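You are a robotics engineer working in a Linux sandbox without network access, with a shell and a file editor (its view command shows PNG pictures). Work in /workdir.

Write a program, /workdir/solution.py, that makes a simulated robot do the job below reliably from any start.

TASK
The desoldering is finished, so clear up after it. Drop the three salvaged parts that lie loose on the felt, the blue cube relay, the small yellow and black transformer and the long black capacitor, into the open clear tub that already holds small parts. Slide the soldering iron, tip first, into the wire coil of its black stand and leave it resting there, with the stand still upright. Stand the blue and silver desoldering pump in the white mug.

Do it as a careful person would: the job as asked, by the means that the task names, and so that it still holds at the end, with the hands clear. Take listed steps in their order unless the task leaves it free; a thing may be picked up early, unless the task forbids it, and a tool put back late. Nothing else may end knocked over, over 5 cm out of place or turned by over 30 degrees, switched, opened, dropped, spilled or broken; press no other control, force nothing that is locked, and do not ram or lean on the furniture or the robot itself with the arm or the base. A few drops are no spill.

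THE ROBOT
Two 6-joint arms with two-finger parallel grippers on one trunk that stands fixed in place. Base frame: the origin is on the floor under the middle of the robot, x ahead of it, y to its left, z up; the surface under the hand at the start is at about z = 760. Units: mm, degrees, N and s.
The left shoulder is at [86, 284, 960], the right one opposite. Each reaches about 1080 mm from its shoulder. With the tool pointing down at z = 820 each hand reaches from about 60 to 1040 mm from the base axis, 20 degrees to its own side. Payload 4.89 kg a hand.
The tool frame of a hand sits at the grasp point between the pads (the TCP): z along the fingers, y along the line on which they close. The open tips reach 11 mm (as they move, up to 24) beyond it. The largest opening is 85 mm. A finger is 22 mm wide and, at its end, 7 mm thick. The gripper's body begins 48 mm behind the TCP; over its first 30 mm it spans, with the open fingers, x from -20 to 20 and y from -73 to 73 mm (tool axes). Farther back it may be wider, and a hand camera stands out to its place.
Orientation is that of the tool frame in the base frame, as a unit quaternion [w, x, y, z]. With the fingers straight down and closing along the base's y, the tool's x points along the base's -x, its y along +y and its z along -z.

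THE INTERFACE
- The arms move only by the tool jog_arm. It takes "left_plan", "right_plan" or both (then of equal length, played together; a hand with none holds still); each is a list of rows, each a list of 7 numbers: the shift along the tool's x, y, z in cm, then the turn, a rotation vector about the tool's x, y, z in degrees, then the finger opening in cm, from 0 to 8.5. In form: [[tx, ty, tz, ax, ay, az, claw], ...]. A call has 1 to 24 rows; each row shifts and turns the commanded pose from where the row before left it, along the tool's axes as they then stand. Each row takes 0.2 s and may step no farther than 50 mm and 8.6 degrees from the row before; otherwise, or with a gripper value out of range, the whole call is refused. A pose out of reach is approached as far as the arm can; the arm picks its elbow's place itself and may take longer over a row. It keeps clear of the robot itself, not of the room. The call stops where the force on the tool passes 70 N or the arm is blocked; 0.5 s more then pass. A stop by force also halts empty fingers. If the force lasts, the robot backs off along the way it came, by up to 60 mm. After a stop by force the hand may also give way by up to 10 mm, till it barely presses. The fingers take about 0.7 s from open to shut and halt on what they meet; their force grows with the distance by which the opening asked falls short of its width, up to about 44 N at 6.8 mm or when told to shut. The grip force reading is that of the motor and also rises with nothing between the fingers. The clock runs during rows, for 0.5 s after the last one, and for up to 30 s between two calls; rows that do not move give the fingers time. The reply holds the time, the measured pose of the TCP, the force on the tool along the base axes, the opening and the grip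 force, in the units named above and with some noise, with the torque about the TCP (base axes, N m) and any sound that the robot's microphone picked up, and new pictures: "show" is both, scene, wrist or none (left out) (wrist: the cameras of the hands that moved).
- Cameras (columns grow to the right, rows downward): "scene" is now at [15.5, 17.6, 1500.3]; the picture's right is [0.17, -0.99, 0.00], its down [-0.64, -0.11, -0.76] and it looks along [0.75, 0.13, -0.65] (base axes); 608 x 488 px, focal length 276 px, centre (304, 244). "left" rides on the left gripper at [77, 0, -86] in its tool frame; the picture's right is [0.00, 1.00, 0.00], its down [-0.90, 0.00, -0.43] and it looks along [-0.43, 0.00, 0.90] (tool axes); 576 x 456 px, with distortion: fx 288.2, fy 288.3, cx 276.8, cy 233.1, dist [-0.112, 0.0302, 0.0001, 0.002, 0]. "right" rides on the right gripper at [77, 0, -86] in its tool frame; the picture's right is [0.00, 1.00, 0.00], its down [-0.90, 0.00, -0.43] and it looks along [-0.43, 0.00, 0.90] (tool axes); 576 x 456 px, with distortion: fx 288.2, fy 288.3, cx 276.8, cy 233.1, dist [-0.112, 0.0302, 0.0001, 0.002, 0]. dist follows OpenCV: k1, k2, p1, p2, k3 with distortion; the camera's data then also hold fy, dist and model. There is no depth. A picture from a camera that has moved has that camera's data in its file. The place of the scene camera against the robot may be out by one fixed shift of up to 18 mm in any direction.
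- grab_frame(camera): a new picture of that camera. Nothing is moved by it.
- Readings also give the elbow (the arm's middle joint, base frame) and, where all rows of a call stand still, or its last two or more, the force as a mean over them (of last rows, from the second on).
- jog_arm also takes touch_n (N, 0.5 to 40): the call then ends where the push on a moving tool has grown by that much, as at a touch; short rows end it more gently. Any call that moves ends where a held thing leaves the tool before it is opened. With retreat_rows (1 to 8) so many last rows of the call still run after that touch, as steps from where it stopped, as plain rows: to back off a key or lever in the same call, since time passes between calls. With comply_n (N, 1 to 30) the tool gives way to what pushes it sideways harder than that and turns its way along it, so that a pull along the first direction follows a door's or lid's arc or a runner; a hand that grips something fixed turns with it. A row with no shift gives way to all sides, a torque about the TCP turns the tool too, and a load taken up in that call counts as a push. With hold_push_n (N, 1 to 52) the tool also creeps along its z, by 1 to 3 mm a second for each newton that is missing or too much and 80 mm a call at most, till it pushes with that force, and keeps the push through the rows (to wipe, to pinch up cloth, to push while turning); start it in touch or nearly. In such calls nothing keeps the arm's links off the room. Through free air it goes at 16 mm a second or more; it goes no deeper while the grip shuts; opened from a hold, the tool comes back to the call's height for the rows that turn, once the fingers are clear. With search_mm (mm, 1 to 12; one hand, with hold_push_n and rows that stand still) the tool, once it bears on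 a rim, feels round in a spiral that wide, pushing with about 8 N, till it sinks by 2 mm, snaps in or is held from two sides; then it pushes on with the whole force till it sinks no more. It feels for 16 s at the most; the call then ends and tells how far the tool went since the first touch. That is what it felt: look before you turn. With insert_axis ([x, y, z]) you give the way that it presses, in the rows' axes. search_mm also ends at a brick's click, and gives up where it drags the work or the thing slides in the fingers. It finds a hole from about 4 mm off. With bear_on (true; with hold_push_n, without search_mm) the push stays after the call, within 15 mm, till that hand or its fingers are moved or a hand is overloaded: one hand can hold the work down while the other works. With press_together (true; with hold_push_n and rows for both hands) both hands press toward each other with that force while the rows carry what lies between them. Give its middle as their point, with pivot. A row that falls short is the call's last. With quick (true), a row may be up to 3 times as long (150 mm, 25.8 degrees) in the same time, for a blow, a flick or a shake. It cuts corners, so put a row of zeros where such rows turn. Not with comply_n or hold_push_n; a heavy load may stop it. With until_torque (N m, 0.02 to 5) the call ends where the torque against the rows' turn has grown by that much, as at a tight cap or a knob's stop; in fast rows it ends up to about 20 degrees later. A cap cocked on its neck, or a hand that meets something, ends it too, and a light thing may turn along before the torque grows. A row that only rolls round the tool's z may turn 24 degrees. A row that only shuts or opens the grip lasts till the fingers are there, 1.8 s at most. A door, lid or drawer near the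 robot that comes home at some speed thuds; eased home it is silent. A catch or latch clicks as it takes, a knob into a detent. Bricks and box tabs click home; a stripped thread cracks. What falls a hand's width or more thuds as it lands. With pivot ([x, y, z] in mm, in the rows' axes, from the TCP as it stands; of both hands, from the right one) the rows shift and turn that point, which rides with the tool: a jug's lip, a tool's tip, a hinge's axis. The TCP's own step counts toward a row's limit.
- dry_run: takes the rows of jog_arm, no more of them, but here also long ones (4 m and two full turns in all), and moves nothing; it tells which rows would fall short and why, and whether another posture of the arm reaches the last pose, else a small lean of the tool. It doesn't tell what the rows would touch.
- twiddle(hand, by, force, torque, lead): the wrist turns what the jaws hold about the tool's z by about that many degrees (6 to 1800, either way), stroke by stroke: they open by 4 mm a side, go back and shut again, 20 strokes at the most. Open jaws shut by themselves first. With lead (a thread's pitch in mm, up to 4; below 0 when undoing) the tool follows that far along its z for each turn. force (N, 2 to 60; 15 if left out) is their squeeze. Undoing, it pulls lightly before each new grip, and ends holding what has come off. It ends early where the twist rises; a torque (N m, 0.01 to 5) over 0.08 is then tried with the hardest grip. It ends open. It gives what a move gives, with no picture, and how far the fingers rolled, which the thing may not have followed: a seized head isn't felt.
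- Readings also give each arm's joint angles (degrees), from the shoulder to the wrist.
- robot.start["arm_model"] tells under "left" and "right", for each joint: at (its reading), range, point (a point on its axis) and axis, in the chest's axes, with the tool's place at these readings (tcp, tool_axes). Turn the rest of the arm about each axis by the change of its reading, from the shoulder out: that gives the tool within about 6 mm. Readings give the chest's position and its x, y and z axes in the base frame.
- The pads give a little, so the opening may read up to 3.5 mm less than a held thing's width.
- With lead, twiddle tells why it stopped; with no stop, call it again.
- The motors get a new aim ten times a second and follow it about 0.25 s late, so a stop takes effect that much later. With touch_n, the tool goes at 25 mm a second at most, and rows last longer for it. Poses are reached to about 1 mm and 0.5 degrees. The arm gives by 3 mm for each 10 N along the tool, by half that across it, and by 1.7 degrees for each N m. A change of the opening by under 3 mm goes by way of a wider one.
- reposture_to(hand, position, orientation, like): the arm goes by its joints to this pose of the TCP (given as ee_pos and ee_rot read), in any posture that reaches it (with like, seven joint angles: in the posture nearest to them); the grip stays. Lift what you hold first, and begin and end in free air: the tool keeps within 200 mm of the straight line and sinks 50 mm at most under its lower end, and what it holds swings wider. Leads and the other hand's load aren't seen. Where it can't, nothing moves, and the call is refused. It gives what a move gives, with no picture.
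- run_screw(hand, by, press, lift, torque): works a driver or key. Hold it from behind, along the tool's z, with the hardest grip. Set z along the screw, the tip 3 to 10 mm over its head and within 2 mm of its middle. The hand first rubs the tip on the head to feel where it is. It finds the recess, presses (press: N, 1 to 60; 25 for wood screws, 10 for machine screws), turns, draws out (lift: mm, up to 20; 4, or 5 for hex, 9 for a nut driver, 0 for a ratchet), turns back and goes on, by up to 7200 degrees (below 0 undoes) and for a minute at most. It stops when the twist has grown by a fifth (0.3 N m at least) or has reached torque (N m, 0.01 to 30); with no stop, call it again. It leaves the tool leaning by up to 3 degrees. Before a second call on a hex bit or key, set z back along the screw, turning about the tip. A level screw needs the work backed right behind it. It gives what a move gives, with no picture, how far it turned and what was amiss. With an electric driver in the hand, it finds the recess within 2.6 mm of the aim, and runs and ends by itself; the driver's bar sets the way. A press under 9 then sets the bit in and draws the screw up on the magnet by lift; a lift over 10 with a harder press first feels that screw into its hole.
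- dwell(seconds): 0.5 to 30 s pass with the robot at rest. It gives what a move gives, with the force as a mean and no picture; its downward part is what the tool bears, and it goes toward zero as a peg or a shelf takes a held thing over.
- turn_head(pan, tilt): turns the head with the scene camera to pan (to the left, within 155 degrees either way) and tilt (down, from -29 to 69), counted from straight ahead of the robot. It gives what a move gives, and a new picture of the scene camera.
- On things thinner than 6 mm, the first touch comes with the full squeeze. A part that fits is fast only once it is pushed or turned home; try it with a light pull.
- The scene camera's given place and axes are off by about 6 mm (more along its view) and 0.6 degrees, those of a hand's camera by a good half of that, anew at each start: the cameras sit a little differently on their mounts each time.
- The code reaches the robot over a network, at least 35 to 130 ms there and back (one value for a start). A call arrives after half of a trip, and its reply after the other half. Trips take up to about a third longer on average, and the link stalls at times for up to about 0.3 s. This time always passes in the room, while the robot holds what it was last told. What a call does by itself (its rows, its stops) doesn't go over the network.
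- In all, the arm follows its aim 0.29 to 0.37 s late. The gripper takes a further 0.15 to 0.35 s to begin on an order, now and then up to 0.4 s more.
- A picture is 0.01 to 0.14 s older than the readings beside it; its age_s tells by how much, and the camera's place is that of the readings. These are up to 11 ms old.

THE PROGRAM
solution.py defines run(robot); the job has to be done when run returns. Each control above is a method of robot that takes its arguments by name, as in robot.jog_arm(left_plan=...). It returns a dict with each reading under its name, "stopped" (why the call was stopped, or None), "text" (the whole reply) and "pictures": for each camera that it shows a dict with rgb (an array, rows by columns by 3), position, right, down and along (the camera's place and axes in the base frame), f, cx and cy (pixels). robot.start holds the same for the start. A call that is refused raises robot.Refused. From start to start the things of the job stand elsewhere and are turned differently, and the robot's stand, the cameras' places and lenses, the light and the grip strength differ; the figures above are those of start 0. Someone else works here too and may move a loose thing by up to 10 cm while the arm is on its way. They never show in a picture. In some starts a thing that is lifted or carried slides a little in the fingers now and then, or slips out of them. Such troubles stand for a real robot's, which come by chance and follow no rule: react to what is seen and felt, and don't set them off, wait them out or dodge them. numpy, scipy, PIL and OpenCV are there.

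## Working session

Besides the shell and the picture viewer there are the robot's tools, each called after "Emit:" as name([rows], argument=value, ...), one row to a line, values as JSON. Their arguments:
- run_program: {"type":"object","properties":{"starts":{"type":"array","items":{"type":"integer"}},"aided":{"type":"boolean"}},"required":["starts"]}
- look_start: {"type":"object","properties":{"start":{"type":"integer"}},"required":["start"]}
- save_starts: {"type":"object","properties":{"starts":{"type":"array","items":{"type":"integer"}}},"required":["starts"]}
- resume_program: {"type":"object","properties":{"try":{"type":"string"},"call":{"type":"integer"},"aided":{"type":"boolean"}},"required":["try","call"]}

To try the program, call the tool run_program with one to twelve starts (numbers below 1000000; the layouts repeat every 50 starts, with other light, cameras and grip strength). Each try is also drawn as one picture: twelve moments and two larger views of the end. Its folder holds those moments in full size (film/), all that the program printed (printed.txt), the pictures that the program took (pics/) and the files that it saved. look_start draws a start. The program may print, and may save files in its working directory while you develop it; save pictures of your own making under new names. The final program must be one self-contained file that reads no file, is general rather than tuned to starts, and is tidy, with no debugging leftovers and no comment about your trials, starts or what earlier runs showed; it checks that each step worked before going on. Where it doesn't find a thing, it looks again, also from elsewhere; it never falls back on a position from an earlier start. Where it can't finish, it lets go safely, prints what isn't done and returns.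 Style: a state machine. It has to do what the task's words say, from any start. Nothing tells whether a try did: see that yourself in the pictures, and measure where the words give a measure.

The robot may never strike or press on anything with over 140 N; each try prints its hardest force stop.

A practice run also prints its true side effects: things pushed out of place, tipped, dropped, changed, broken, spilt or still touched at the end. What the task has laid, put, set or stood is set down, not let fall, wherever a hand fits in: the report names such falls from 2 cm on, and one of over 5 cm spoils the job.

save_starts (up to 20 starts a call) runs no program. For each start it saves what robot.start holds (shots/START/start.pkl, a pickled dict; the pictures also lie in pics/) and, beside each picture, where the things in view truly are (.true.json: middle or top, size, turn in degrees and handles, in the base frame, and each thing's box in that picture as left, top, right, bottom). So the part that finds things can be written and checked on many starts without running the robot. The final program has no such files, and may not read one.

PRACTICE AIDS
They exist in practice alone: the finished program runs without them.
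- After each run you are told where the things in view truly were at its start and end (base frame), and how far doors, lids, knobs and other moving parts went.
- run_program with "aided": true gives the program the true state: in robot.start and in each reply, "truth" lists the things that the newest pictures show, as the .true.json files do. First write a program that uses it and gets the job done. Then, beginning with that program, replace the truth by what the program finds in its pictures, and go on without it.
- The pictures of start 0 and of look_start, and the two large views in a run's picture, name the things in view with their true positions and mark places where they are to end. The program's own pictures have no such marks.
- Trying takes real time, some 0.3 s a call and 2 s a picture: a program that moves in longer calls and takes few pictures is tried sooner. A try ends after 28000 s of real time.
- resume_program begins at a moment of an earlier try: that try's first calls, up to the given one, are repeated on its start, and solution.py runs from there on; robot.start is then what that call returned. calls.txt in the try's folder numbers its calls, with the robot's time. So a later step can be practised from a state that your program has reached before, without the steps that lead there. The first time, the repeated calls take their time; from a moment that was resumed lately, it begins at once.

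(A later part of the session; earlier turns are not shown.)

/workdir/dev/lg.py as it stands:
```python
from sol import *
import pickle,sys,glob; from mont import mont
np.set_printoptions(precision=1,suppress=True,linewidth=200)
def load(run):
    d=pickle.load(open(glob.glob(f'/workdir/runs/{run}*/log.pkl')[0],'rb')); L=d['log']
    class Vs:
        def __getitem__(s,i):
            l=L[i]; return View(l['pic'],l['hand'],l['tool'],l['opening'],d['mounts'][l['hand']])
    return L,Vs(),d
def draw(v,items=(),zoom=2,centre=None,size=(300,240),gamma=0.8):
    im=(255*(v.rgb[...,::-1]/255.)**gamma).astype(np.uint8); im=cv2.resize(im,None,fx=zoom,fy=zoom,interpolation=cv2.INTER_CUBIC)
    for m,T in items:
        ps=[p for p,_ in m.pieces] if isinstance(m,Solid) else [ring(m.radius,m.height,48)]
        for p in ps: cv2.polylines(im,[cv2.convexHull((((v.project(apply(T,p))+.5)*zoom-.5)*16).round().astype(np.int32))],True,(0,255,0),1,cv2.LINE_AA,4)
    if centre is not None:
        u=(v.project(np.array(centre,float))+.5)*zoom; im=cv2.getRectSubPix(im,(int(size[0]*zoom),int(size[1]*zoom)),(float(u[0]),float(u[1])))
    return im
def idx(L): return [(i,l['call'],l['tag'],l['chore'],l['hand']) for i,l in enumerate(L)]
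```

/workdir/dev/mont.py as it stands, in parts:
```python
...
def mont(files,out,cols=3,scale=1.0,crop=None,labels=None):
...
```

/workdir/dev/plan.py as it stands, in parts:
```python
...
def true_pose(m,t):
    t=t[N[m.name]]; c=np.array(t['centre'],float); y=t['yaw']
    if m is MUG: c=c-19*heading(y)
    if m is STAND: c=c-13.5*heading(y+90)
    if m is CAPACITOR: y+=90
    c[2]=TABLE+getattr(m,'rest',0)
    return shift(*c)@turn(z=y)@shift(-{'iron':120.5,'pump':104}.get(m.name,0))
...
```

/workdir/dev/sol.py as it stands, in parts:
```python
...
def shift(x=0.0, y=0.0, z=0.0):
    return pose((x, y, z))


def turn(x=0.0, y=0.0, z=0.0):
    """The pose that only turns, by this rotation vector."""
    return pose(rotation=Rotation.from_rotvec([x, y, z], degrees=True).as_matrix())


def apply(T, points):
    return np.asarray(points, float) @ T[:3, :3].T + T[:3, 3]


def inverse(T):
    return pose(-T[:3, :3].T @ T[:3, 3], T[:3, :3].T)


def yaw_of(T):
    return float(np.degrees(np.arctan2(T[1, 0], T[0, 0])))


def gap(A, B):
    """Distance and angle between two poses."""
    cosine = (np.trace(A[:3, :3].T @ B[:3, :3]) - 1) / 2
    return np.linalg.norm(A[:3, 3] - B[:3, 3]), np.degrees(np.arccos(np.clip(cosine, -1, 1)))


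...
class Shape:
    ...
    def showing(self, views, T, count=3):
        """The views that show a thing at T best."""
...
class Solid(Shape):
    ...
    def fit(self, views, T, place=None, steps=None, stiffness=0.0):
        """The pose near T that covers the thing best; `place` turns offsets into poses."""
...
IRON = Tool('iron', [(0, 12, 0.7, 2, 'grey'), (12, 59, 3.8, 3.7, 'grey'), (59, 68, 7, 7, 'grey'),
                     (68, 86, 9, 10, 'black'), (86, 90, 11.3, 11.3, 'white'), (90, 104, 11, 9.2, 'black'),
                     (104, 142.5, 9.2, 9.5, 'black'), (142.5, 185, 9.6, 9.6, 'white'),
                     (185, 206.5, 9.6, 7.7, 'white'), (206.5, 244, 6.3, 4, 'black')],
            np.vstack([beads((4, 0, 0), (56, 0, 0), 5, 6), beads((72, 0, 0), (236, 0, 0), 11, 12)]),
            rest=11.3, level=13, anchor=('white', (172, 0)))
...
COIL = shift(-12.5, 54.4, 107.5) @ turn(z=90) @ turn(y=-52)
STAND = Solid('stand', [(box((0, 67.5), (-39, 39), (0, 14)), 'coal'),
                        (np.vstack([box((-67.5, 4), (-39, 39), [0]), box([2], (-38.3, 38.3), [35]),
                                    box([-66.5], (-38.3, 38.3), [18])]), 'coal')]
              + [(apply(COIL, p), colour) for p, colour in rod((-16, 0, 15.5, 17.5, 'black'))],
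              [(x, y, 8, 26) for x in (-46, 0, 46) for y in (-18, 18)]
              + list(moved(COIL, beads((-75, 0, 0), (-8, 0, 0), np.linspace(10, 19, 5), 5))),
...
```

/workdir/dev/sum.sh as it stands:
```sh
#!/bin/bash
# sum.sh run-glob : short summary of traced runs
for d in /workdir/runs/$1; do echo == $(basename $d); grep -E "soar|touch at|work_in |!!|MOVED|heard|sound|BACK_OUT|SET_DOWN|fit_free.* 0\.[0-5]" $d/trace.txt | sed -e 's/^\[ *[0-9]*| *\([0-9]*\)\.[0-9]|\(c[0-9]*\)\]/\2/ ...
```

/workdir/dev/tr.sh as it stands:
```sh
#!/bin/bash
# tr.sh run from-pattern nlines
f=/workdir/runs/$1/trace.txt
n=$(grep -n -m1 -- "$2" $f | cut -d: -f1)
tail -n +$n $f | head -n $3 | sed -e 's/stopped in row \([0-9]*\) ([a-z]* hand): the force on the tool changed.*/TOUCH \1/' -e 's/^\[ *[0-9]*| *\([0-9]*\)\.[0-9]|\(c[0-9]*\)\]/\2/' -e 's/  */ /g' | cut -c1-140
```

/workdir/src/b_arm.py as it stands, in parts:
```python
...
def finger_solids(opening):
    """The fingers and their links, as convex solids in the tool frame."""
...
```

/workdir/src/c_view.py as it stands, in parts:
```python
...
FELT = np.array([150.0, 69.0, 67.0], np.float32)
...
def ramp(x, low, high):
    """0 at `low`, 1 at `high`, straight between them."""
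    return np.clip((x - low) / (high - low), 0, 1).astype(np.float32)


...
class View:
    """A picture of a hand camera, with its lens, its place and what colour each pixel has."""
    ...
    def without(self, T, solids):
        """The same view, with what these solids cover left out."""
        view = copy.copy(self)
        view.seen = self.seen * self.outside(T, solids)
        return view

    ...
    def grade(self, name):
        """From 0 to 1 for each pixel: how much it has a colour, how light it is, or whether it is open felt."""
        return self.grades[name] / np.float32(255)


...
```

Emit:
run_program(starts=[200,203,208,214,213,217,227,225,216,212], aided=true)

```text
start 200: the program ran to its end; ended at 454 s after 200 calls; force stops 0; side effects: none; picture: runs/046_start200/film.png
truly, at the start (base frame, mm): small yellow transformer middle [620.0, 230.0, 768.0], turned -90.0 degrees; clear parts tub middle [710.0, 212.0, 788.0], turned -28.0 degrees; blue relay middle [558.0, 350.0, 767.0], turned 83.0 degrees; long black capacitor middle [520.0, 220.0, 766.0], turned -90.0 degrees; soldering iron middle [612.0, -232.0, 771.0], turned 0.0 degrees; iron stand coil top [746.0, 23.0, 803.0], turned -117.0 degrees; blue desoldering pump middle [579.0, 121.0, 770.0], turned -1.0 degrees; mug middle [926.0, 191.0, 807.0], turned -136.0 degrees; soldering iron stand middle [749.0, 8.0, 818.0], turned -117.0 degrees; black speaker cabinet middle [661.0, 578.0, 945.0], turned -90.0 degrees; desoldering pump release button middle [574.0, 121.0, 784.0], slid to -0.0 (shut 0.0, open 3.0); rosin lump middle [618.0, 350.0, 764.0], turned -90.0 degrees; soldering iron heat dial middle [669.0, -232.0, 780.0], turned to 150.0 degrees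 (shut 0.0, open 250.0); desoldering pump plunger middle [615.0, 120.0, 774.0], slid to 45.0 (shut 0.0, open 48.0)
truly, at the end (base frame, mm): small yellow transformer middle [715.0, 215.0, 783.0], turned -121.0 degrees; clear parts tub middle [710.0, 212.0, 788.0], turned -28.0 degrees; blue relay middle [699.0, 204.0, 771.0], turned 121.0 degrees; long black capacitor middle [707.0, 192.0, 770.0], turned -59.0 degrees; soldering iron middle [814.0, -10.0, 894.0], turned -27.0 degrees; iron stand coil top [746.0, 24.0, 803.0], turned -116.0 degrees; blue desoldering pump middle [959.0, 216.0, 856.0], turned 32.0 degrees; mug middle [926.0, 191.0, 807.0], turned -136.0 degrees; soldering iron stand middle [750.0, 9.0, 818.0], turned -116.0 degrees; black speaker cabinet middle [661.0, 578.0, 945.0], turned -90.0 degrees; penlight battery middle [500.0, -420.0, 767.0], turned -90.0 degrees; penlight battery middle [540.0, -420.0, 767.0], turned -82.0 degrees
truly, parts that move: desoldering pump release button slides from 0 (shut) to 3 (open) mm: -0 at the start, -0 to -0 on the way, -0 at the end; soldering iron heat dial turns from 0 (shut) to 250 (open) degrees: 150 at the start, 150 to 150 on the way, 150 at the end; desoldering pump plunger slides from 0 (shut) to 48 (open) mm: 45 at the start, 45 to 45 on the way, 45 at the end; brass wool slides from 0 (shut) to 14 (open) mm: -0 at the start, -0 to -0 on the way, -0 at the end; tweezers leg turns from 0 (shut) to 5 (open) degrees: -0 at the start, -0 to -0 on the way, -0 at the end; left bench drawer slides from 0 (shut) to 320 (open) mm: 92 at the start, 92 to 92 on the way, 92 at the end

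start 203: the program ran to its end; ended at 548 s after 243 calls; force stops 0; side effects: none; picture: runs/046_start203/film.png
truly, at the start (base frame, mm): small yellow transformer middle [570.0, 230.0, 768.0], turned -90.0 degrees; clear parts tub middle [647.0, 263.0, 788.0], turned -175.0 degrees; blue relay middle [649.0, 341.0, 767.0], turned -120.0 degrees; long black capacitor middle [470.0, 220.0, 766.0], turned -90.0 degrees; soldering iron middle [459.0, -70.0, 771.0], turned -104.0 degrees; iron stand coil top [696.0, 23.0, 803.0], turned -117.0 degrees; blue desoldering pump middle [529.0, 121.0, 770.0], turned -1.0 degrees; mug middle [870.0, 171.0, 807.0], turned 176.0 degrees; soldering iron stand middle [699.0, 8.0, 818.0], turned -117.0 degrees; black speaker cabinet middle [611.0, 577.0, 945.0], turned -90.0 degrees; desoldering pump release button middle [524.0, 121.0, 784.0], slid to -0.0 (shut 0.0, open 3.0); soldering iron heat dial middle [446.0, -125.0, 780.0], turned to 150.0 degrees (shut 0.0, open 250.0); desoldering pump plunger middle [565.0, 120.0, 774.0], slid to 45.0 (shut 0.0, open 48.0); rosin lump middle [568.0, 350.0, 764.0], turned -90.0 degrees; brass wool middle [715.0, -150.0, 781.0], slid to -0.0 (shut 0.0, open 14.0); brass wool tip cleaner middle [715.0, -150.0, 775.0], turned -90.0 degrees
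truly, at the end (base frame, mm): small yellow transformer middle [639.0, 277.0, 770.0], turned -111.0 degrees; clear parts tub middle [647.0, 263.0, 788.0], turned -175.0 degrees; blue relay middle [658.0, 266.0, 773.0], turned -84.0 degrees; long black capacitor middle [638.0, 243.0, 777.0], turned -18.0 degrees; soldering iron middle [759.0, -6.0, 894.0], turned -26.0 degrees; iron stand coil top [691.0, 27.0, 803.0], turned -116.0 degrees; blue desoldering pump middle [906.0, 186.0, 856.0], turned 43.0 degrees; mug middle [870.0, 171.0, 807.0], turned 176.0 degrees; soldering iron stand middle [695.0, 12.0, 818.0], turned -116.0 degrees; black speaker cabinet middle [611.0, 577.0, 945.0], turned -90.0 degrees; penlight battery middle [450.0, -420.0, 767.0], turned -90.0 degrees; penlight battery middle [490.0, -420.0, 767.0], turned -82.0 degrees; cartridge fuse middle [478.0, -501.0, 763.0], turned -60.0 degrees
truly, parts that move: desoldering pump release button slides from 0 (shut) to 3 (open) mm: -0 at the start, -0 to -0 on the way, -0 at the end; soldering iron heat dial turns from 0 (shut) to 250 (open) degrees: 150 at the start, 150 to 150 on the way, 150 at the end; desoldering pump plunger slides from 0 (shut) to 48 (open) mm: 45 at the start, 45 to 45 on the way, 45 at the end; brass wool slides from 0 (shut) to 14 (open) mm: -0 at the start, -0 to -0 on the way, -0 at the end; tweezers leg turns from 0 (shut) to 5 (open) degrees: -0 at the start, -0 to -0 on the way, -0 at the end; left bench drawer slides from 0 (shut) to 320 (open) mm: 92 at the start, 92 to 92 on the way, 92 at the end
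back_out: the iron did not come to bear in the stand
back_out: the iron did not come to bear in the stand

start 208: the program ran to its end; ended at 484 s after 201 calls; force stops 0; side effects: none; picture: runs/046_start208/film.png
truly, at the start (base frame, mm): small yellow transformer middle [570.0, 180.0, 768.0], turned -90.0 degrees; clear parts tub middle [672.0, 308.0, 788.0], turned 34.0 degrees; blue relay middle [505.0, 320.0, 767.0], turned 58.0 degrees; long black capacitor middle [470.0, 170.0, 766.0], turned -90.0 degrees; soldering iron middle [517.0, -135.0, 771.0], turned 55.0 degrees; iron stand coil top [696.0, -27.0, 803.0], turned -117.0 degrees; blue desoldering pump middle [529.0, 71.0, 770.0], turned 0.0 degrees; mug middle [698.0, 161.0, 807.0], turned -40.0 degrees; soldering iron stand middle [699.0, -42.0, 818.0], turned -117.0 degrees; black speaker cabinet middle [611.0, 528.0, 945.0], turned -90.0 degrees; soldering iron heat dial middle [550.0, -88.0, 780.0], turned to 150.0 degrees (shut 0.0, open 250.0); rosin lump middle [568.0, 300.0, 764.0], turned -90.0 degrees; black capacitor middle [643.0, 309.0, 770.0], turned 159.0 degrees; black transistor middle [649.0, 293.0, 766.0], turned 84.0 degrees; desoldering pump release button middle [524.0, 71.0, 784.0], slid to -0.0 (shut 0.0, open 3.0); dark purple capacitor middle [668.0, 316.0, 770.0], turned 84.0 degrees
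truly, at the end (base frame, mm): clear parts tub middle [674.0, 309.0, 788.0], turned 36.0 degrees; blue relay middle [705.0, 308.0, 776.0], turned -3.0 degrees; long black capacitor middle [677.0, 298.0, 770.0], turned -52.0 degrees; soldering iron middle [764.0, -62.0, 894.0], turned -26.0 degrees; iron stand coil top [696.0, -28.0, 803.0], turned -117.0 degrees; blue desoldering pump middle [683.0, 195.0, 856.0], turned 94.0 degrees; mug middle [698.0, 161.0, 807.0], turned -40.0 degrees; soldering iron stand middle [700.0, -43.0, 818.0], turned -117.0 degrees; black speaker cabinet middle [611.0, 528.0, 945.0], turned -90.0 degrees; penlight battery middle [450.0, -470.0, 767.0], turned -90.0 degrees; penlight battery middle [490.0, -470.0, 767.0], turned -82.0 degrees
truly, parts that move: soldering iron heat dial turns from 0 (shut) to 250 (open) degrees: 150 at the start, 150 to 150 on the way, 150 at the end; desoldering pump release button slides from 0 (shut) to 3 (open) mm: -0 at the start, -0 to -0 on the way, -0 at the end; desoldering pump plunger slides from 0 (shut) to 48 (open) mm: 45 at the start, 45 to 45 on the way, 45 at the end; brass wool slides from 0 (shut) to 14 (open) mm: -0 at the start, -0 to -0 on the way, -0 at the end; tweezers leg turns from 0 (shut) to 5 (open) degrees: -0 at the start, -0 to -0 on the way, -0 at the end

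start 214: the program ran to its end; ended at 492 s after 219 calls; force stops 0; side effects: none; picture: runs/046_start214/film.png
truly, at the start (base frame, mm): small yellow transformer middle [570.0, 180.0, 768.0], turned -90.0 degrees; clear parts tub middle [663.0, 298.0, 788.0], turned 93.0 degrees; blue relay middle [507.0, 28.0, 767.0], turned -28.0 degrees; long black capacitor middle [470.0, 170.0, 766.0], turned -90.0 degrees; soldering iron middle [523.0, -374.0, 771.0], turned -180.0 degrees; iron stand coil top [696.0, -27.0, 803.0], turned -117.0 degrees; blue desoldering pump middle [529.0, 71.0, 770.0], turned -1.0 degrees; mug middle [867.0, 138.0, 807.0], turned 129.0 degrees; soldering iron stand middle [699.0, -42.0, 818.0], turned -117.0 degrees; black speaker cabinet middle [611.0, 528.0, 945.0], turned -90.0 degrees; pale yellow disc capacitor middle [657.0, 319.0, 776.0], turned 112.0 degrees; dark green capacitor middle [643.0, 322.0, 770.0], turned 93.0 degrees; brass wool middle [715.0, -200.0, 781.0], slid to -0.0 (shut 0.0, open 14.0); dark purple capacitor middle [654.0, 299.0, 770.0], turned 143.0 degrees; soldering iron cord middle [544.0, -331.0, 771.0]; red film capacitor middle [672.0, 327.0, 767.0], turned 163.0 degrees
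truly, at the end (base frame, mm): small yellow transformer middle [661.0, 313.0, 785.0], turned -38.0 degrees; clear parts tub middle [663.0, 298.0, 788.0], turned 93.0 degrees; blue relay middle [674.0, 302.0, 771.0], turned 54.0 degrees; long black capacitor middle [658.0, 280.0, 781.0], turned 19.0 degrees; soldering iron middle [760.0, -62.0, 898.0], turned -28.0 degrees; iron stand coil top [690.0, -27.0, 803.0], turned -116.0 degrees; blue desoldering pump middle [894.0, 142.0, 856.0], turned 49.0 degrees; mug middle [867.0, 138.0, 807.0], turned 129.0 degrees; soldering iron stand middle [693.0, -42.0, 818.0], turned -116.0 degrees; black speaker cabinet middle [611.0, 528.0, 945.0], turned -90.0 degrees; penlight battery middle [450.0, -470.0, 767.0], turned -90.0 degrees; penlight battery middle [490.0, -470.0, 767.0], turned -82.0 degrees
truly, parts that move: brass wool slides from 0 (shut) to 14 (open) mm: -0 at the start, -0 to -0 on the way, -0 at the end; soldering iron heat dial turns from 0 (shut) to 250 (open) degrees: 150 at the start, 150 to 150 on the way, 150 at the end; desoldering pump release button slides from 0 (shut) to 3 (open) mm: -0 at the start, -0 to -0 on the way, -0 at the end; desoldering pump plunger slides from 0 (shut) to 48 (open) mm: 45 at the start, 45 to 45 on the way, 45 at the end; tweezers leg turns from 0 (shut) to 5 (open) degrees: -0 at the start, -0 to -0 on the way, -0 at the end; left bench drawer slides from 0 (shut) to 320 (open) mm: 92 at the start, 92 to 92 on the way, 92 at the end

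start 213: the program ran to its end; ended at 478 s after 212 calls; force stops 0; side effects: none; picture: runs/046_start213/film.png
truly, at the start (base frame, mm): small yellow transformer middle [670.0, 230.0, 768.0], turned -90.0 degrees; clear parts tub middle [762.0, 224.0, 788.0], turned -17.0 degrees; blue relay middle [762.0, 369.0, 767.0], turned 99.0 degrees; long black capacitor middle [570.0, 220.0, 766.0], turned -90.0 degrees; soldering iron middle [658.0, -162.0, 772.0], turned -96.0 degrees; iron stand coil top [796.0, 23.0, 803.0], turned -117.0 degrees; blue desoldering pump middle [629.0, 121.0, 770.0], turned -1.0 degrees; mug middle [934.0, 172.0, 807.0], turned 135.0 degrees; soldering iron stand middle [799.0, 8.0, 818.0], turned -117.0 degrees; black speaker cabinet middle [711.0, 577.0, 945.0], turned -90.0 degrees; soldering iron heat dial middle [652.0, -219.0, 783.0], turned to 150.0 degrees (shut 0.0, open 250.0); desoldering pump release button middle [624.0, 121.0, 784.0], slid to -0.0 (shut 0.0, open 3.0); rosin lump middle [668.0, 350.0, 764.0], turned -90.0 degrees; desoldering pump plunger middle [665.0, 120.0, 774.0], slid to 45.0 (shut 0.0, open 48.0); repair note middle [500.0, -173.0, 693.0]; brass wool middle [815.0, -150.0, 781.0], slid to -0.0 (shut 0.0, open 14.0)
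truly, at the end (base frame, mm): small yellow transformer middle [767.0, 246.0, 772.0], turned -8.0 degrees; clear parts tub middle [777.0, 236.0, 788.0], turned -26.0 degrees; blue relay middle [764.0, 228.0, 771.0], turned 22.0 degrees; long black capacitor middle [777.0, 232.0, 784.0], turned -42.0 degrees; soldering iron middle [862.0, -11.0, 894.0], turned -27.0 degrees; iron stand coil top [794.0, 24.0, 803.0], turned -117.0 degrees; blue desoldering pump middle [960.0, 180.0, 856.0], turned 46.0 degrees; mug middle [934.0, 172.0, 807.0], turned 135.0 degrees; soldering iron stand middle [798.0, 9.0, 818.0], turned -117.0 degrees; black speaker cabinet middle [711.0, 577.0, 945.0], turned -90.0 degrees
truly, parts that move: soldering iron heat dial turns from 0 (shut) to 250 (open) degrees: 150 at the start, 150 to 150 on the way, 150 at the end; desoldering pump release button slides from 0 (shut) to 3 (open) mm: -0 at the start, -0 to -0 on the way, -0 at the end; desoldering pump plunger slides from 0 (shut) to 48 (open) mm: 45 at the start, 45 to 45 on the way, 45 at the end; brass wool slides from 0 (shut) to 14 (open) mm: -0 at the start, -0 to -0 on the way, -0 at the end; left bench drawer slides from 0 (shut) to 320 (open) mm: 92 at the start, 92 to 92 on the way, 92 at the end; tweezers leg turns from 0 (shut) to 5 (open) degrees: -0 at the start, -0 to -0 on the way, -0 at the end

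start 217: the program ran to its end; ended at 453 s after 207 calls; force stops 0; side effects: none; picture: runs/046_start217/film.png
truly, at the start (base frame, mm): small yellow transformer middle [570.0, 130.0, 768.0], turned -90.0 degrees; clear parts tub middle [703.0, 154.0, 788.0], turned -166.0 degrees; blue relay middle [634.0, 68.0, 767.0], turned -47.0 degrees; long black capacitor middle [470.0, 120.0, 766.0], turned -90.0 degrees; soldering iron middle [569.0, -240.0, 771.0], turned 96.0 degrees; iron stand coil top [696.0, -77.0, 803.0], turned -117.0 degrees; blue desoldering pump middle [529.0, 21.0, 770.0], turned -1.0 degrees; mug middle [870.0, 65.0, 807.0], turned 63.0 degrees; soldering iron stand middle [699.0, -92.0, 818.0], turned -117.0 degrees; black speaker cabinet middle [611.0, 477.0, 945.0], turned -90.0 degrees; soldering iron heat dial middle [564.0, -183.0, 780.0], turned to 150.0 degrees (shut 0.0, open 250.0); desoldering pump release button middle [524.0, 21.0, 784.0], slid to -0.0 (shut 0.0, open 3.0); soldering iron cord middle [574.0, -327.0, 767.0]; rosin lump middle [568.0, 250.0, 764.0], turned -90.0 degrees; desoldering pump plunger middle [565.0, 20.0, 774.0], slid to 45.0 (shut 0.0, open 48.0); brass wool middle [715.0, -250.0, 781.0], slid to -0.0 (shut 0.0, open 14.0)
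truly, at the end (base frame, mm): small yellow transformer middle [692.0, 170.0, 771.0], turned -50.0 degrees; clear parts tub middle [703.0, 154.0, 788.0], turned -166.0 degrees; blue relay middle [719.0, 154.0, 776.0], turned -76.0 degrees; long black capacitor middle [698.0, 134.0, 777.0], turned 23.0 degrees; soldering iron middle [764.0, -112.0, 894.0], turned -27.0 degrees; iron stand coil top [696.0, -77.0, 803.0], turned -117.0 degrees; blue desoldering pump middle [885.0, 45.0, 856.0], turned -13.0 degrees; mug middle [870.0, 65.0, 807.0], turned 63.0 degrees; soldering iron stand middle [700.0, -92.0, 818.0], turned -117.0 degrees; black speaker cabinet middle [611.0, 477.0, 945.0], turned -90.0 degrees; penlight battery middle [450.0, -520.0, 767.0], turned -90.0 degrees; penlight battery middle [490.0, -520.0, 767.0], turned -82.0 degrees
truly, parts that move: soldering iron heat dial turns from 0 (shut) to 250 (open) degrees: 150 at the start, 150 to 150 on the way, 150 at the end; desoldering pump release button slides from 0 (shut) to 3 (open) mm: -0 at the start, -0 to -0 on the way, -0 at the end; desoldering pump plunger slides from 0 (shut) to 48 (open) mm: 45 at the start, 45 to 45 on the way, 45 at the end; brass wool slides from 0 (shut) to 14 (open) mm: -0 at the start, -0 to -0 on the way, -0 at the end; tweezers leg turns from 0 (shut) to 5 (open) degrees: -0 at the start, -0 to -0 on the way, -0 at the end

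start 227: the program ran to its end; ended at 486 s after 219 calls; force stops 0; side effects: none; picture: runs/046_start227/film.png
truly, at the start (base frame, mm): small yellow transformer middle [620.0, 230.0, 768.0], turned -90.0 degrees; clear parts tub middle [743.0, 316.0, 788.0], turned -62.0 degrees; blue relay middle [581.0, 267.0, 767.0], turned -119.0 degrees; long black capacitor middle [520.0, 220.0, 766.0], turned -90.0 degrees; soldering iron middle [516.0, -52.0, 771.0], turned -119.0 degrees; iron stand coil top [746.0, 23.0, 803.0], turned -117.0 degrees; blue desoldering pump middle [579.0, 121.0, 770.0], turned -1.0 degrees; mug middle [932.0, 152.0, 807.0], turned 110.0 degrees; soldering iron stand middle [749.0, 8.0, 818.0], turned -117.0 degrees; soldering iron heat dial middle [489.0, -102.0, 780.0], turned to 150.0 degrees (shut 0.0, open 250.0); black speaker cabinet middle [661.0, 577.0, 945.0], turned -90.0 degrees; rosin lump middle [618.0, 350.0, 764.0], turned -90.0 degrees; desoldering pump release button middle [574.0, 121.0, 784.0], slid to -0.0 (shut 0.0, open 3.0); desoldering pump plunger middle [615.0, 120.0, 774.0], slid to 45.0 (shut 0.0, open 48.0); black capacitor middle [747.0, 344.0, 770.0], turned 63.0 degrees; repair note middle [450.0, -173.0, 693.0]
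truly, at the end (base frame, mm): small yellow transformer middle [728.0, 323.0, 772.0], turned -3.0 degrees; clear parts tub middle [743.0, 316.0, 788.0], turned -62.0 degrees; blue relay middle [767.0, 333.0, 771.0], turned -52.0 degrees; long black capacitor middle [741.0, 320.0, 774.0], turned -178.0 degrees; soldering iron middle [814.0, -11.0, 896.0], turned -29.0 degrees; iron stand coil top [746.0, 24.0, 803.0], turned -116.0 degrees; blue desoldering pump middle [959.0, 146.0, 856.0], turned 29.0 degrees; mug middle [932.0, 152.0, 807.0], turned 110.0 degrees; soldering iron stand middle [750.0, 9.0, 818.0], turned -116.0 degrees; black speaker cabinet middle [661.0, 577.0, 945.0], turned -90.0 degrees; penlight battery middle [500.0, -420.0, 767.0], turned -90.0 degrees; penlight battery middle [540.0, -420.0, 767.0], turned -82.0 degrees
truly, parts that move: soldering iron heat dial turns from 0 (shut) to 250 (open) degrees: 150 at the start, 150 to 150 on the way, 150 at the end; desoldering pump release button slides from 0 (shut) to 3 (open) mm: -0 at the start, -0 to -0 on the way, -0 at the end; desoldering pump plunger slides from 0 (shut) to 48 (open) mm: 45 at the start, 45 to 45 on the way, 45 at the end; brass wool slides from 0 (shut) to 14 (open) mm: -0 at the start, -0 to -0 on the way, -0 at the end; tweezers leg turns from 0 (shut) to 5 (open) degrees: -0 at the start, -0 to -0 on the way, -0 at the end
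grasp: the pump did not come up

start 225: the program ran to its end; ended at 490 s after 213 calls; force stops 0; side effects: none; picture: runs/046_start225/film.png
truly, at the start (base frame, mm): small yellow transformer middle [570.0, 130.0, 768.0], turned -90.0 degrees; clear parts tub middle [654.0, 114.0, 788.0], turned -93.0 degrees; blue relay middle [557.0, -37.0, 767.0], turned -9.0 degrees; long black capacitor middle [470.0, 120.0, 766.0], turned -90.0 degrees; soldering iron middle [513.0, -278.0, 772.0], turned -74.0 degrees; iron stand coil top [696.0, -77.0, 803.0], turned -117.0 degrees; blue desoldering pump middle [529.0, 21.0, 770.0], turned -1.0 degrees; mug middle [858.0, 95.0, 807.0], turned -22.0 degrees; soldering iron stand middle [699.0, -92.0, 818.0], turned -117.0 degrees; black speaker cabinet middle [611.0, 477.0, 945.0], turned -90.0 degrees; rosin lump middle [568.0, 250.0, 764.0], turned -90.0 degrees; small yellow capacitor middle [634.0, 134.0, 766.0], turned -86.0 degrees; small black capacitor middle [635.0, 123.0, 769.0], turned -97.0 degrees; grey box fuse middle [644.0, 145.0, 766.0], turned -113.0 degrees; black transistor middle [656.0, 142.0, 766.0], turned -43.0 degrees; desoldering pump release button middle [524.0, 21.0, 784.0], slid to -0.0 (shut 0.0, open 3.0)
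truly, at the end (base frame, mm): small yellow transformer middle [647.0, 128.0, 771.0], turned -152.0 degrees; clear parts tub middle [654.0, 114.0, 788.0], turned -93.0 degrees; blue relay middle [681.0, 104.0, 772.0], turned 170.0 degrees; long black capacitor middle [636.0, 107.0, 774.0], turned -60.0 degrees; soldering iron middle [760.0, -111.0, 894.0], turned -28.0 degrees; iron stand coil top [693.0, -75.0, 803.0], turned -118.0 degrees; blue desoldering pump middle [863.0, 92.0, 856.0], turned -13.0 degrees; mug middle [858.0, 95.0, 807.0], turned -22.0 degrees; soldering iron stand middle [696.0, -91.0, 818.0], turned -118.0 degrees; black speaker cabinet middle [611.0, 477.0, 945.0], turned -90.0 degrees; penlight battery middle [450.0, -520.0, 767.0], turned -90.0 degrees
truly, parts that move: desoldering pump release button slides from 0 (shut) to 3 (open) mm: -0 at the start, -0 to -0 on the way, -0 at the end; soldering iron heat dial turns from 0 (shut) to 250 (open) degrees: 150 at the start, 150 to 150 on the way, 150 at the end; brass wool slides from 0 (shut) to 14 (open) mm: -0 at the start, -0 to -0 on the way, -0 at the end; desoldering pump plunger slides from 0 (shut) to 48 (open) mm: 45 at the start, 45 to 45 on the way, 45 at the end; tweezers leg turns from 0 (shut) to 5 (open) degrees: -0 at the start, -0 to -0 on the way, -0 at the end; left bench drawer slides from 0 (shut) to 320 (open) mm: 92 at the start, 92 to 92 on the way, 92 at the end

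start 216: the program ran to its end; ended at 430 s after 190 calls; force stops 0; side effects: none; picture: runs/046_start216/film.png
truly, at the start (base frame, mm): small yellow transformer middle [620.0, 230.0, 768.0], turned -90.0 degrees; clear parts tub middle [746.0, 327.0, 788.0], turned 108.0 degrees; blue relay middle [707.0, 172.0, 767.0], turned 147.0 degrees; long black capacitor middle [520.0, 220.0, 766.0], turned -90.0 degrees; soldering iron middle [476.0, -76.0, 771.0], turned -101.0 degrees; iron stand coil top [746.0, 23.0, 803.0], turned -117.0 degrees; blue desoldering pump middle [579.0, 121.0, 770.0], turned -1.0 degrees; mug middle [882.0, 198.0, 807.0], turned 4.0 degrees; soldering iron stand middle [749.0, 8.0, 818.0], turned -117.0 degrees; black speaker cabinet middle [661.0, 578.0, 945.0], turned -90.0 degrees; soldering iron heat dial middle [465.0, -133.0, 780.0], turned to 150.0 degrees (shut 0.0, open 250.0); rosin lump middle [618.0, 350.0, 764.0], turned -90.0 degrees; desoldering pump release button middle [574.0, 121.0, 784.0], slid to -0.0 (shut 0.0, open 3.0); soldering iron cord middle [612.0, -283.0, 766.0]; brass wool middle [765.0, -150.0, 781.0], slid to -0.0 (shut 0.0, open 14.0); pale yellow disc capacitor middle [735.0, 346.0, 776.0], turned 127.0 degrees
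truly, at the end (base frame, mm): small yellow transformer middle [759.0, 309.0, 772.0], turned -158.0 degrees; clear parts tub middle [748.0, 325.0, 788.0], turned 107.0 degrees; blue relay middle [757.0, 343.0, 774.0], turned 159.0 degrees; long black capacitor middle [751.0, 327.0, 779.0], turned -4.0 degrees; soldering iron middle [813.0, -11.0, 895.0], turned -28.0 degrees; iron stand coil top [746.0, 24.0, 803.0], turned -117.0 degrees; blue desoldering pump middle [879.0, 216.0, 856.0], turned 55.0 degrees; mug middle [882.0, 198.0, 807.0], turned 4.0 degrees; soldering iron stand middle [749.0, 9.0, 818.0], turned -117.0 degrees; black speaker cabinet middle [661.0, 578.0, 945.0], turned -90.0 degrees; penlight battery middle [500.0, -420.0, 767.0], turned -90.0 degrees; penlight battery middle [540.0, -420.0, 767.0], turned -82.0 degrees
truly, parts that move: soldering iron heat dial turns from 0 (shut) to 250 (open) degrees: 150 at the start, 150 to 150 on the way, 150 at the end; desoldering pump release button slides from 0 (shut) to 3 (open) mm: -0 at the start, -0 to -0 on the way, -0 at the end; brass wool slides from 0 (shut) to 14 (open) mm: -0 at the start, -0 to -0 on the way, -0 at the end; desoldering pump plunger slides from 0 (shut) to 48 (open) mm: 45 at the start, 45 to 45 on the way, 45 at the end; tweezers leg turns from 0 (shut) to 5 (open) degrees: -0 at the start, -0 to -0 on the way, -0 at the end; left bench drawer slides from 0 (shut) to 320 (open) mm: 92 at the start, 92 to 92 on the way, 92 at the end

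start 212: the program ran to its end; ended at 457 s after 204 calls; force stops 0; side effects: none; picture: runs/046_start212/film.png
truly, at the start (base frame, mm): small yellow transformer middle [620.0, 180.0, 768.0], turned -90.0 degrees; clear parts tub middle [755.0, 297.0, 788.0], turned -160.0 degrees; blue relay middle [735.0, 95.0, 767.0], turned -59.0 degrees; long black capacitor middle [520.0, 170.0, 766.0], turned -90.0 degrees; soldering iron middle [595.0, -316.0, 771.0], turned 10.0 degrees; iron stand coil top [746.0, -27.0, 803.0], turned -117.0 degrees; blue desoldering pump middle [579.0, 71.0, 770.0], turned -1.0 degrees; mug middle [840.0, 174.0, 807.0], turned -1.0 degrees; soldering iron stand middle [749.0, -42.0, 818.0], turned -117.0 degrees; black speaker cabinet middle [661.0, 528.0, 945.0], turned -90.0 degrees; rosin lump middle [618.0, 300.0, 764.0], turned -90.0 degrees; soldering iron heat dial middle [651.0, -306.0, 780.0], turned to 150.0 degrees (shut 0.0, open 250.0); desoldering pump release button middle [574.0, 71.0, 784.0], slid to -0.0 (shut 0.0, open 3.0); pale yellow disc capacitor middle [737.0, 285.0, 776.0], turned -141.0 degrees; desoldering pump plunger middle [615.0, 70.0, 774.0], slid to 45.0 (shut 0.0, open 48.0); brass wool middle [765.0, -200.0, 781.0], slid to -0.0 (shut 0.0, open 14.0)
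truly, at the end (base frame, mm): small yellow transformer middle [768.0, 324.0, 777.0], turned -117.0 degrees; clear parts tub middle [754.0, 297.0, 788.0], turned -160.0 degrees; blue relay middle [770.0, 303.0, 771.0], turned -85.0 degrees; long black capacitor middle [752.0, 300.0, 781.0], turned -11.0 degrees; soldering iron middle [811.0, -61.0, 896.0], turned -27.0 degrees; iron stand coil top [746.0, -27.0, 803.0], turned -117.0 degrees; blue desoldering pump middle [828.0, 197.0, 856.0], turned 76.0 degrees; mug middle [840.0, 174.0, 807.0], turned -1.0 degrees; soldering iron stand middle [749.0, -42.0, 818.0], turned -117.0 degrees; black speaker cabinet middle [661.0, 528.0, 945.0], turned -90.0 degrees; penlight battery middle [500.0, -470.0, 767.0], turned -90.0 degrees
truly, parts that move: soldering iron heat dial turns from 0 (shut) to 250 (open) degrees: 150 at the start, 150 to 150 on the way, 150 at the end; desoldering pump release button slides from 0 (shut) to 3 (open) mm: -0 at the start, -0 to -0 on the way, -0 at the end; desoldering pump plunger slides from 0 (shut) to 48 (open) mm: 45 at the start, 45 to 45 on the way, 45 at the end; brass wool slides from 0 (shut) to 14 (open) mm: -0 at the start, -0 to -0 on the way, -0 at the end; tweezers leg turns from 0 (shut) to 5 (open) degrees: -0 at the start, -0 to -0 on the way, -0 at the end; left bench drawer slides from 0 (shut) to 320 (open) mm: 92 at the start, 92 to 92 on the way, 92 at the end
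```

```bash
cd /workdir; dev/sum.sh '046*' | grep -v soar; dev/tr.sh 046_start203 "CARRY iron" 62 | grep -v "^c[0-9]* [A-Z_]* iron"
```

```text
== 046_start200
c142 touch at [67.1 -0.8 0.7]
c153 work_in release 67 67 68 68 68 68 71 76 80 83 84 uv [ 1.3 -0.9] 
== 046_start203
c152 touch at [12.2 1.7 0.1]
c152 BACK_OUT iron
c153 !! Trouble('the iron did not come to bear in the stand')
c168 touch at [11.7 0.3 0.7]
c168 BACK_OUT iron
c169 !! Trouble('the iron did not come to bear in the stand')
c192 touch at [72.6 0.2 -0.8]
c196 work_in release 78 82 84 84 uv [-0. -0.7] 
c203 fit_free iron 0.56 moved [4.3 1.6] elev 48 err [-1.7 0.8 1.2 -0.4] tilt 52
== 046_start208
c146 touch at [72.2 -0.6 -0.1]
c151 work_in release 76 78 81 84 84 uv [-0.8 0. ] 
== 046_start212
c150 touch at [67.6 -0.4 0.1]
c155 work_in release 73 76 81 84 84 uv [-0.3 0.2] 
== 046_start213
c90 MOVED tub [14. 12.] err [-1. 0. -0.] tilt 0
c156 touch at [67.5 -0.7 0.6]
c163 work_in release 68 68 73 77 81 85 86 uv [0.6 1.2] 
== 046_start214
c145 touch at [69.6 0.1 0.1]
c171 work_in release 70 70 70 70 71 70 71 71 72 72 72 72 71 70 70 70 71 71 72 74 78 80 80 81 81 82 uv [0.2 4.1] 
c178 MOVED stand [-6.2 1.2] err [-0.2 -1.7 1. ] tilt 0
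== 046_start216
c143 touch at [68.4 0.9 0.5]
c148 work_in release 71 75 79 84 85 uv [0.6 1.1] 
== 046_start217
c150 touch at [71.5 -0.4 -0.1]
c155 work_in release 75 78 81 82 83 uv [-0.5 0.2] 
== 046_start225
c146 touch at [68.2 0.7 -1.5]
c165 work_in release 68 68 69 69 69 69 69 69 69 70 74 76 79 80 80 80 81 82 82 uv [-0.5 1.4] 
c202 fit_free pump 0.44 moved [11.4 7. ] elev 64 err [ 9.9 -2.6 -0.6 3.6] tilt 60
== 046_start227
c148 touch at [69.1 -0. 0.9]
c155 work_in release 69 70 74 78 83 84 84 uv [1. 0.9] 
c176 !! Trouble('the pump did not come up')
c218 fit_free pump 0.59 moved [6.8 5.4] elev 53 err [ 0.3 0.5 -2.6 2. ] tilt 86
c143 carry seat [775. -25.4 946.3] z [ 4.4 1.5 -8.9]
c144 gaze right False False
c145 gaze right True [ -99.6 -290. 125.1]
c147 measure_hold tip [127.1 0. 92.8] axis [-29.1] err [-0.5 0.6 -1.3 0.1] tilt 54
c147 track stand 0.84 err [0.7 3.9 2. ] tilt 0
c150 measure_hold tip [127.1 0. 92.8] axis [-29.1] err [-0.9 0.6 -1.4 -0.2] tilt 55
c150 track stand 0.84 err [0.6 4.3 2.1] tilt 0
c152 jog left [807.2 -29.8 992. ] F [-1.1 -0.5 -1. ] w 18.3 TOUCH 10
c152 touch at [12.2 1.7 0.1]
c153 !! Trouble('the iron did not come to bear in the stand')
c155 gaze right True [-101.5 -142.7 359. ]
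c156 find stand 0.87 [ 686.8 16.3 -117.8] err [ 0.8 1.2 -0.8] tilt 0
c160 carry seat [772.9 -23.2 947.9] z [ 4.5 1.4 -8.8]
c160 gaze right False False
c161 gaze right True [-100.3 -293.4 122.7]
c163 measure_hold tip [127.6 0. 92. ] axis [-28.7] err [-0.5 0. -1.4 0.1] tilt 55
c163 track stand 0.83 err [-0.5 3. 2. ] tilt 0
c166 measure_hold tip [127.6 0. 92. ] axis [-28.7] err [-1.2 0.9 -1.1 0.5] tilt 55
c166 track stand 0.83 err [-0.4 4.5 2. ] tilt 0
c168 jog left [804.3 -30.3 992.7] F [ 0. -1.5 -1.3] w 18.3 TOUCH 10
c168 touch at [11.7 0.3 0.7]
c169 !! Trouble('the iron did not come to bear in the stand')
c171 gaze right True [-188. -69.6 345.8]
c172 find stand 0.77 [ 685.1 17.7 -116.7] err [ 3.3 0.8 -0.7] tilt 0
c177 carry seat [771.9 -20.2 947.9] z [ 4.6 1.5 -8.8]
c177 gaze right False False
c178 gaze right True [ -98.2 -292.1 121.7]
c180 measure_hold tip [127.6 0. 92. ] axis [-28.7] err [-0.7 0.8 -1.5 0.1] tilt 55
c180 track stand 0.84 err [1.2 4.7 1.6] tilt 0
c183 measure_hold tip [127.6 0. 92. ] axis [-28.7] err [-1.2 0.5 -1.6 -0.3] tilt 55
c183 track stand 0.82 err [1.2 4.6 1.6] tilt 0
c184 jog left [784.7 -18.8 967.3] F [-0.5 -1.4 -0.4] w 18.3 
c186 measure_hold tip [127. 0. 92.] axis [-28.7] err [-0.8 -0. -1.5 -0.3] tilt 55
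c186 track stand 0.86 err [-0.6 0.6 -0.7] tilt 0
c189 measure_hold tip [127. 0. 92.] axis [-28.7] err [ 0.1 0.3 -1.2 0.3] tilt 55
c189 track stand 0.87 err [-0.6 0.6 -0.7] tilt 0
c191 jog left [775.8 -23. 959.7] F [ 0.3 -0.1 -1. ] w 18.3 
c192 jog left [766.2 -18.2 943.6] F [-0.2 -0.5 -0.5] w 18.3 
c192 touch at [72.6 0.2 -0.8]
c196 work_in release 78 82 84 84 uv [-0. -0.7] 
c203 soar [ 731.7 -24.3 1160.5] from [732.3 -23.5 985.6]
c203 track stand 0.77 err [ 0. 1.1 -0.5] tilt 0
c203 fit_free iron 0.56 moved [4.3 1.6] elev 48 err [-1.7 0.8 1.2 -0.4] tilt 52
c203 resting True
```

```bash
cd /workdir/dev && cat > t33.py <<'E'
from lg import *
from plan import true_pose
ims=[];lab=[]
for a in sys.argv[1:]:
    r,c=a.split(':'); L,V,d=load(r); T={}
    for i,l in enumerate(L):
        for t in l['truth'] or []: T[t['name']]=t
        if l['call']==int(c):
            v=V[i]; S=true_pose(STAND,T); p=apply(S,(0,15,40))
            ims.append(draw(v,[(STAND,S)],zoom=2.6,centre=p,size=(160,140))); lab.append(r[-7:]+f' c{l["call"]}')
            v.rgb=np.dstack([v.grades['coal']]*3); ims.append(draw(v,[(STAND,S)],zoom=2.6,centre=p,size=(160,140))); lab.append('')
mont(ims[0::2]+ims[1::2],'../view/a.png',len(ims)//2,labels=lab[0::2]+lab[1::2])
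E
python t33.py 046_start203:147 045_start205:167 045_start207:138
```

```text
(no output)
```

View /workdir/view/a.png

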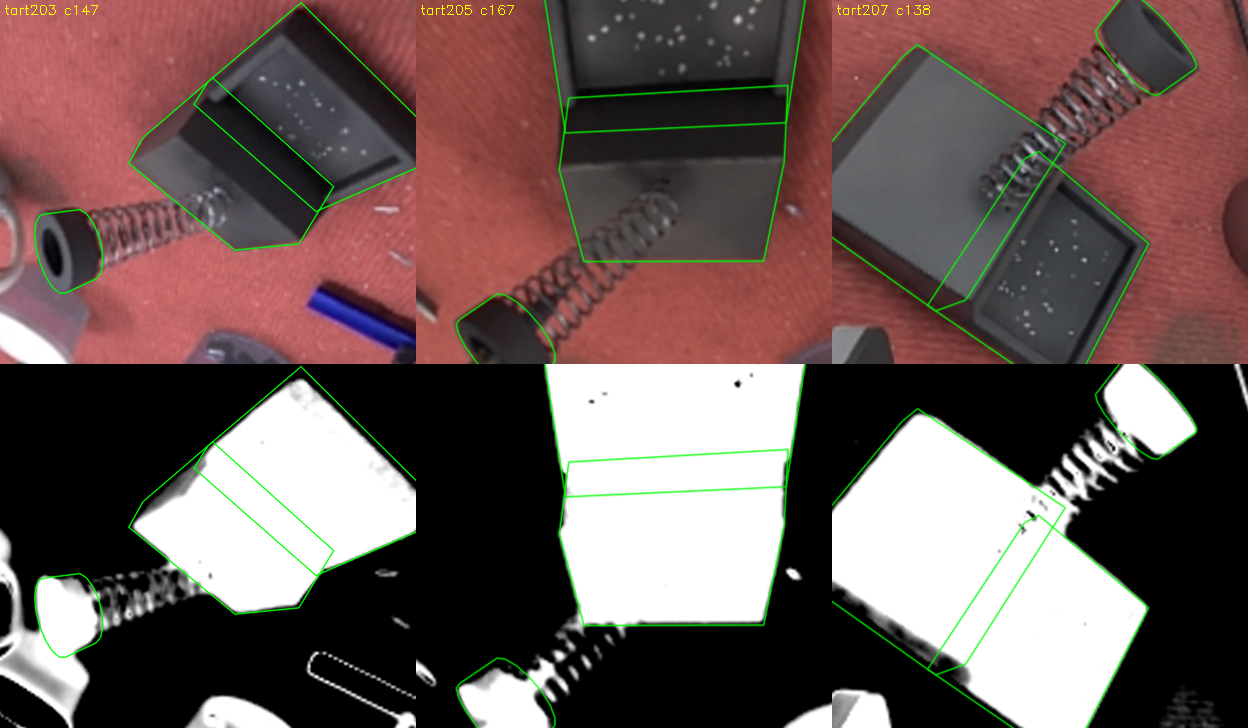

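```bash
cd /workdir/dev && cat > t34.py <<'E'
from lg import *
from plan import true_pose
import os
out=[]
for p in sorted(glob.glob('/workdir/runs/04[1-6]*/log.pkl')+glob.glob('/workdir/runs/039*/log.pkl')):
    d=pickle.load(open(p,'rb')); L=d['log']; T={}; groups=[]; surv=[]
    for i,l in enumerate(L):
        for t in l['truth'] or []: T[t['name']]=t
        l['mount']=d['mounts'][l['hand']]
        if l['tag']=='begin': surv.append(l); S0=true_pose(STAND,T) if 'soldering iron stand' in T else None
        if l['tag'] in('align','lower') and l['chore']=='iron' and l['hand']!=l['holder'] and L[i-1]['hand']==l['holder']:
            groups.append((l['tag'],L[i-1],l,true_pose(STAND,T)))
    if not groups or not surv: continue
    V=[View(l['pic'],l['hand'],l['tool'],l['opening'],l['mount']) for l in surv]
    best=STAND.showing(V,S0); surv=[surv[V.index(v)] for v in best]
    g=[next(x for x in groups if x[0]=='align')]+[x for x in groups if x[0]=='lower'][-1:]
    for l in surv+[l for x in g for l in x[1:3]]: l['truth']=None
    pickle.dump((S0,surv,g),open('/tmp/st_'+p.split('/')[-2]+'.pkl','wb'))
E
python t34.py; ls /tmp/st_* | wc -l
cat > t35.py <<'E'
from lg import *
def norm(v):
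    rgb=cv2.GaussianBlur(v.rgb.astype(np.float32),(0,0),0.6)+1
    red=(rgb[...,0]>1.7*rgb[...,1:].max(-1))&(rgb[...,0]>50)
    if red.sum()>2000: rgb*=FELT/np.median(rgb[red],0)
    return np.moveaxis(rgb,-1,0)
VAR={'now':lambda c,r,g,b:c,
 'r85':lambda c,r,g,b:np.maximum(c,ramp(r,95,70)),
 'r70':lambda c,r,g,b:np.maximum(c,ramp(r,80,60)),
 'd40':lambda c,r,g,b:ramp(r-(g+b)/2,55,25)*ramp(g,150,120)*ramp(np.abs(g-b),25,12),
 'd32':lambda c,r,g,b:ramp(r-(g+b)/2,44,20)*ramp(g,150,120)*ramp(np.abs(g-b),25,12),
}
def mk(l): return View(l['pic'],l['hand'],l['tool'],l['opening'],l['mount'])
def err(T,S): return np.r_[(inverse(S@COIL)@T@COIL)[1:3,3],yaw_of(inverse(S)@T)]
def one(p):
    S0,surv,G=pickle.load(open(p,'rb')); SV=[mk(l) for l in surv]; W=[]
    for tag,a,b,S in G:
        W.append([mk(l).without(a['tool'],finger_solids(a['opening'])).without(a['tool']@a['hold'],IRON.solids) for l in (a,b)])
    al=SV+sum(W,[]); base=[(v.grade('coal'),*norm(v)) for v in al]; R={}
    for n,f in VAR.items():
        for v,x in zip(al,base): v.grades=dict(v.grades,coal=cv2.convertScaleAbs(f(*x),alpha=255))
        T0=STAND.fit(SV,S0@shift(1.3,-1.2)@turn(z=1)); r=[err(T0,S0)]
        for w,g in zip((W[0],W[-1]),(G[0],G[-1])):
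            w=STAND.showing(w,T0); S=g[3]; T=S@inverse(S0)@T0
            r.append(err(STAND.fit(w,T),S) if w else r[0]); r.append(err(STAND.fit(w+SV,T),S) if gap(S,S0)[0]<.1 else r[-1])
        R[n]=np.array(r)
    return R
if __name__=='__main__':
    from multiprocessing import Pool
    P=sorted(glob.glob('/tmp/st_*.pkl'))
    with Pool(2) as p: R=p.map(one,P)
    pickle.dump((P,R),open('/tmp/res35.pkl','wb'))
    np.set_printoptions(precision=2)
    print('survey | align, joint | lower, joint')
    for n in VAR:
        A=np.array([r[n] for r in R]); e=np.hypot(A[...,0],A[...,1])
        print(n,'rms',np.sqrt((e**2).mean(0)),'max',e.max(0),'yaw',np.sqrt((A[...,2]**2).mean(0))); print('   mean',A[...,:2].mean(0).ravel())
E
time python t35.py
```

```text
44
survey | align, joint | lower, joint
now rms [1.1  2.01 0.99 1.04 0.79] max [2.29 6.04 1.87 3.11 1.64] yaw [0.33 0.69 0.27 0.62 0.34]
   mean [-0.33 -0.83 -0.63 -0.4  -0.43 -0.72 -0.27 -0.11 -0.31 -0.47]
r85 rms [0.77 1.27 0.65 1.02 0.67] max [1.4  4.81 1.38 3.34 1.4 ] yaw [0.19 0.52 0.2  0.78 0.43]
   mean [-0.47 -0.34 -0.46 -0.28 -0.36 -0.34  0.12 -0.37 -0.26 -0.32]
r70 rms [0.8  1.11 0.75 0.91 0.64] max [1.53 2.84 1.53 3.11 1.15] yaw [0.21 0.53 0.2  0.75 0.39]
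   mean [-0.38 -0.49 -0.62 -0.27 -0.41 -0.46 -0.   -0.22 -0.27 -0.37]
d40 rms [0.81 1.   0.71 1.11 0.69] max [1.53 2.27 1.42 3.78 1.08] yaw [0.16 0.39 0.19 0.73 0.3 ]
   mean [-0.28 -0.59 -0.37 -0.35 -0.29 -0.51  0.13 -0.47 -0.18 -0.53]
d32 rms [0.88 1.1  0.79 0.94 0.69] max [1.67 3.15 1.73 3.11 1.4 ] yaw [0.16 0.46 0.14 0.67 0.33]
   mean [-0.38 -0.62 -0.49 -0.32 -0.38 -0.55 -0.03 -0.33 -0.22 -0.49]
real	3m9.134s
user	5m50.673s
sys	0m0.825s
```

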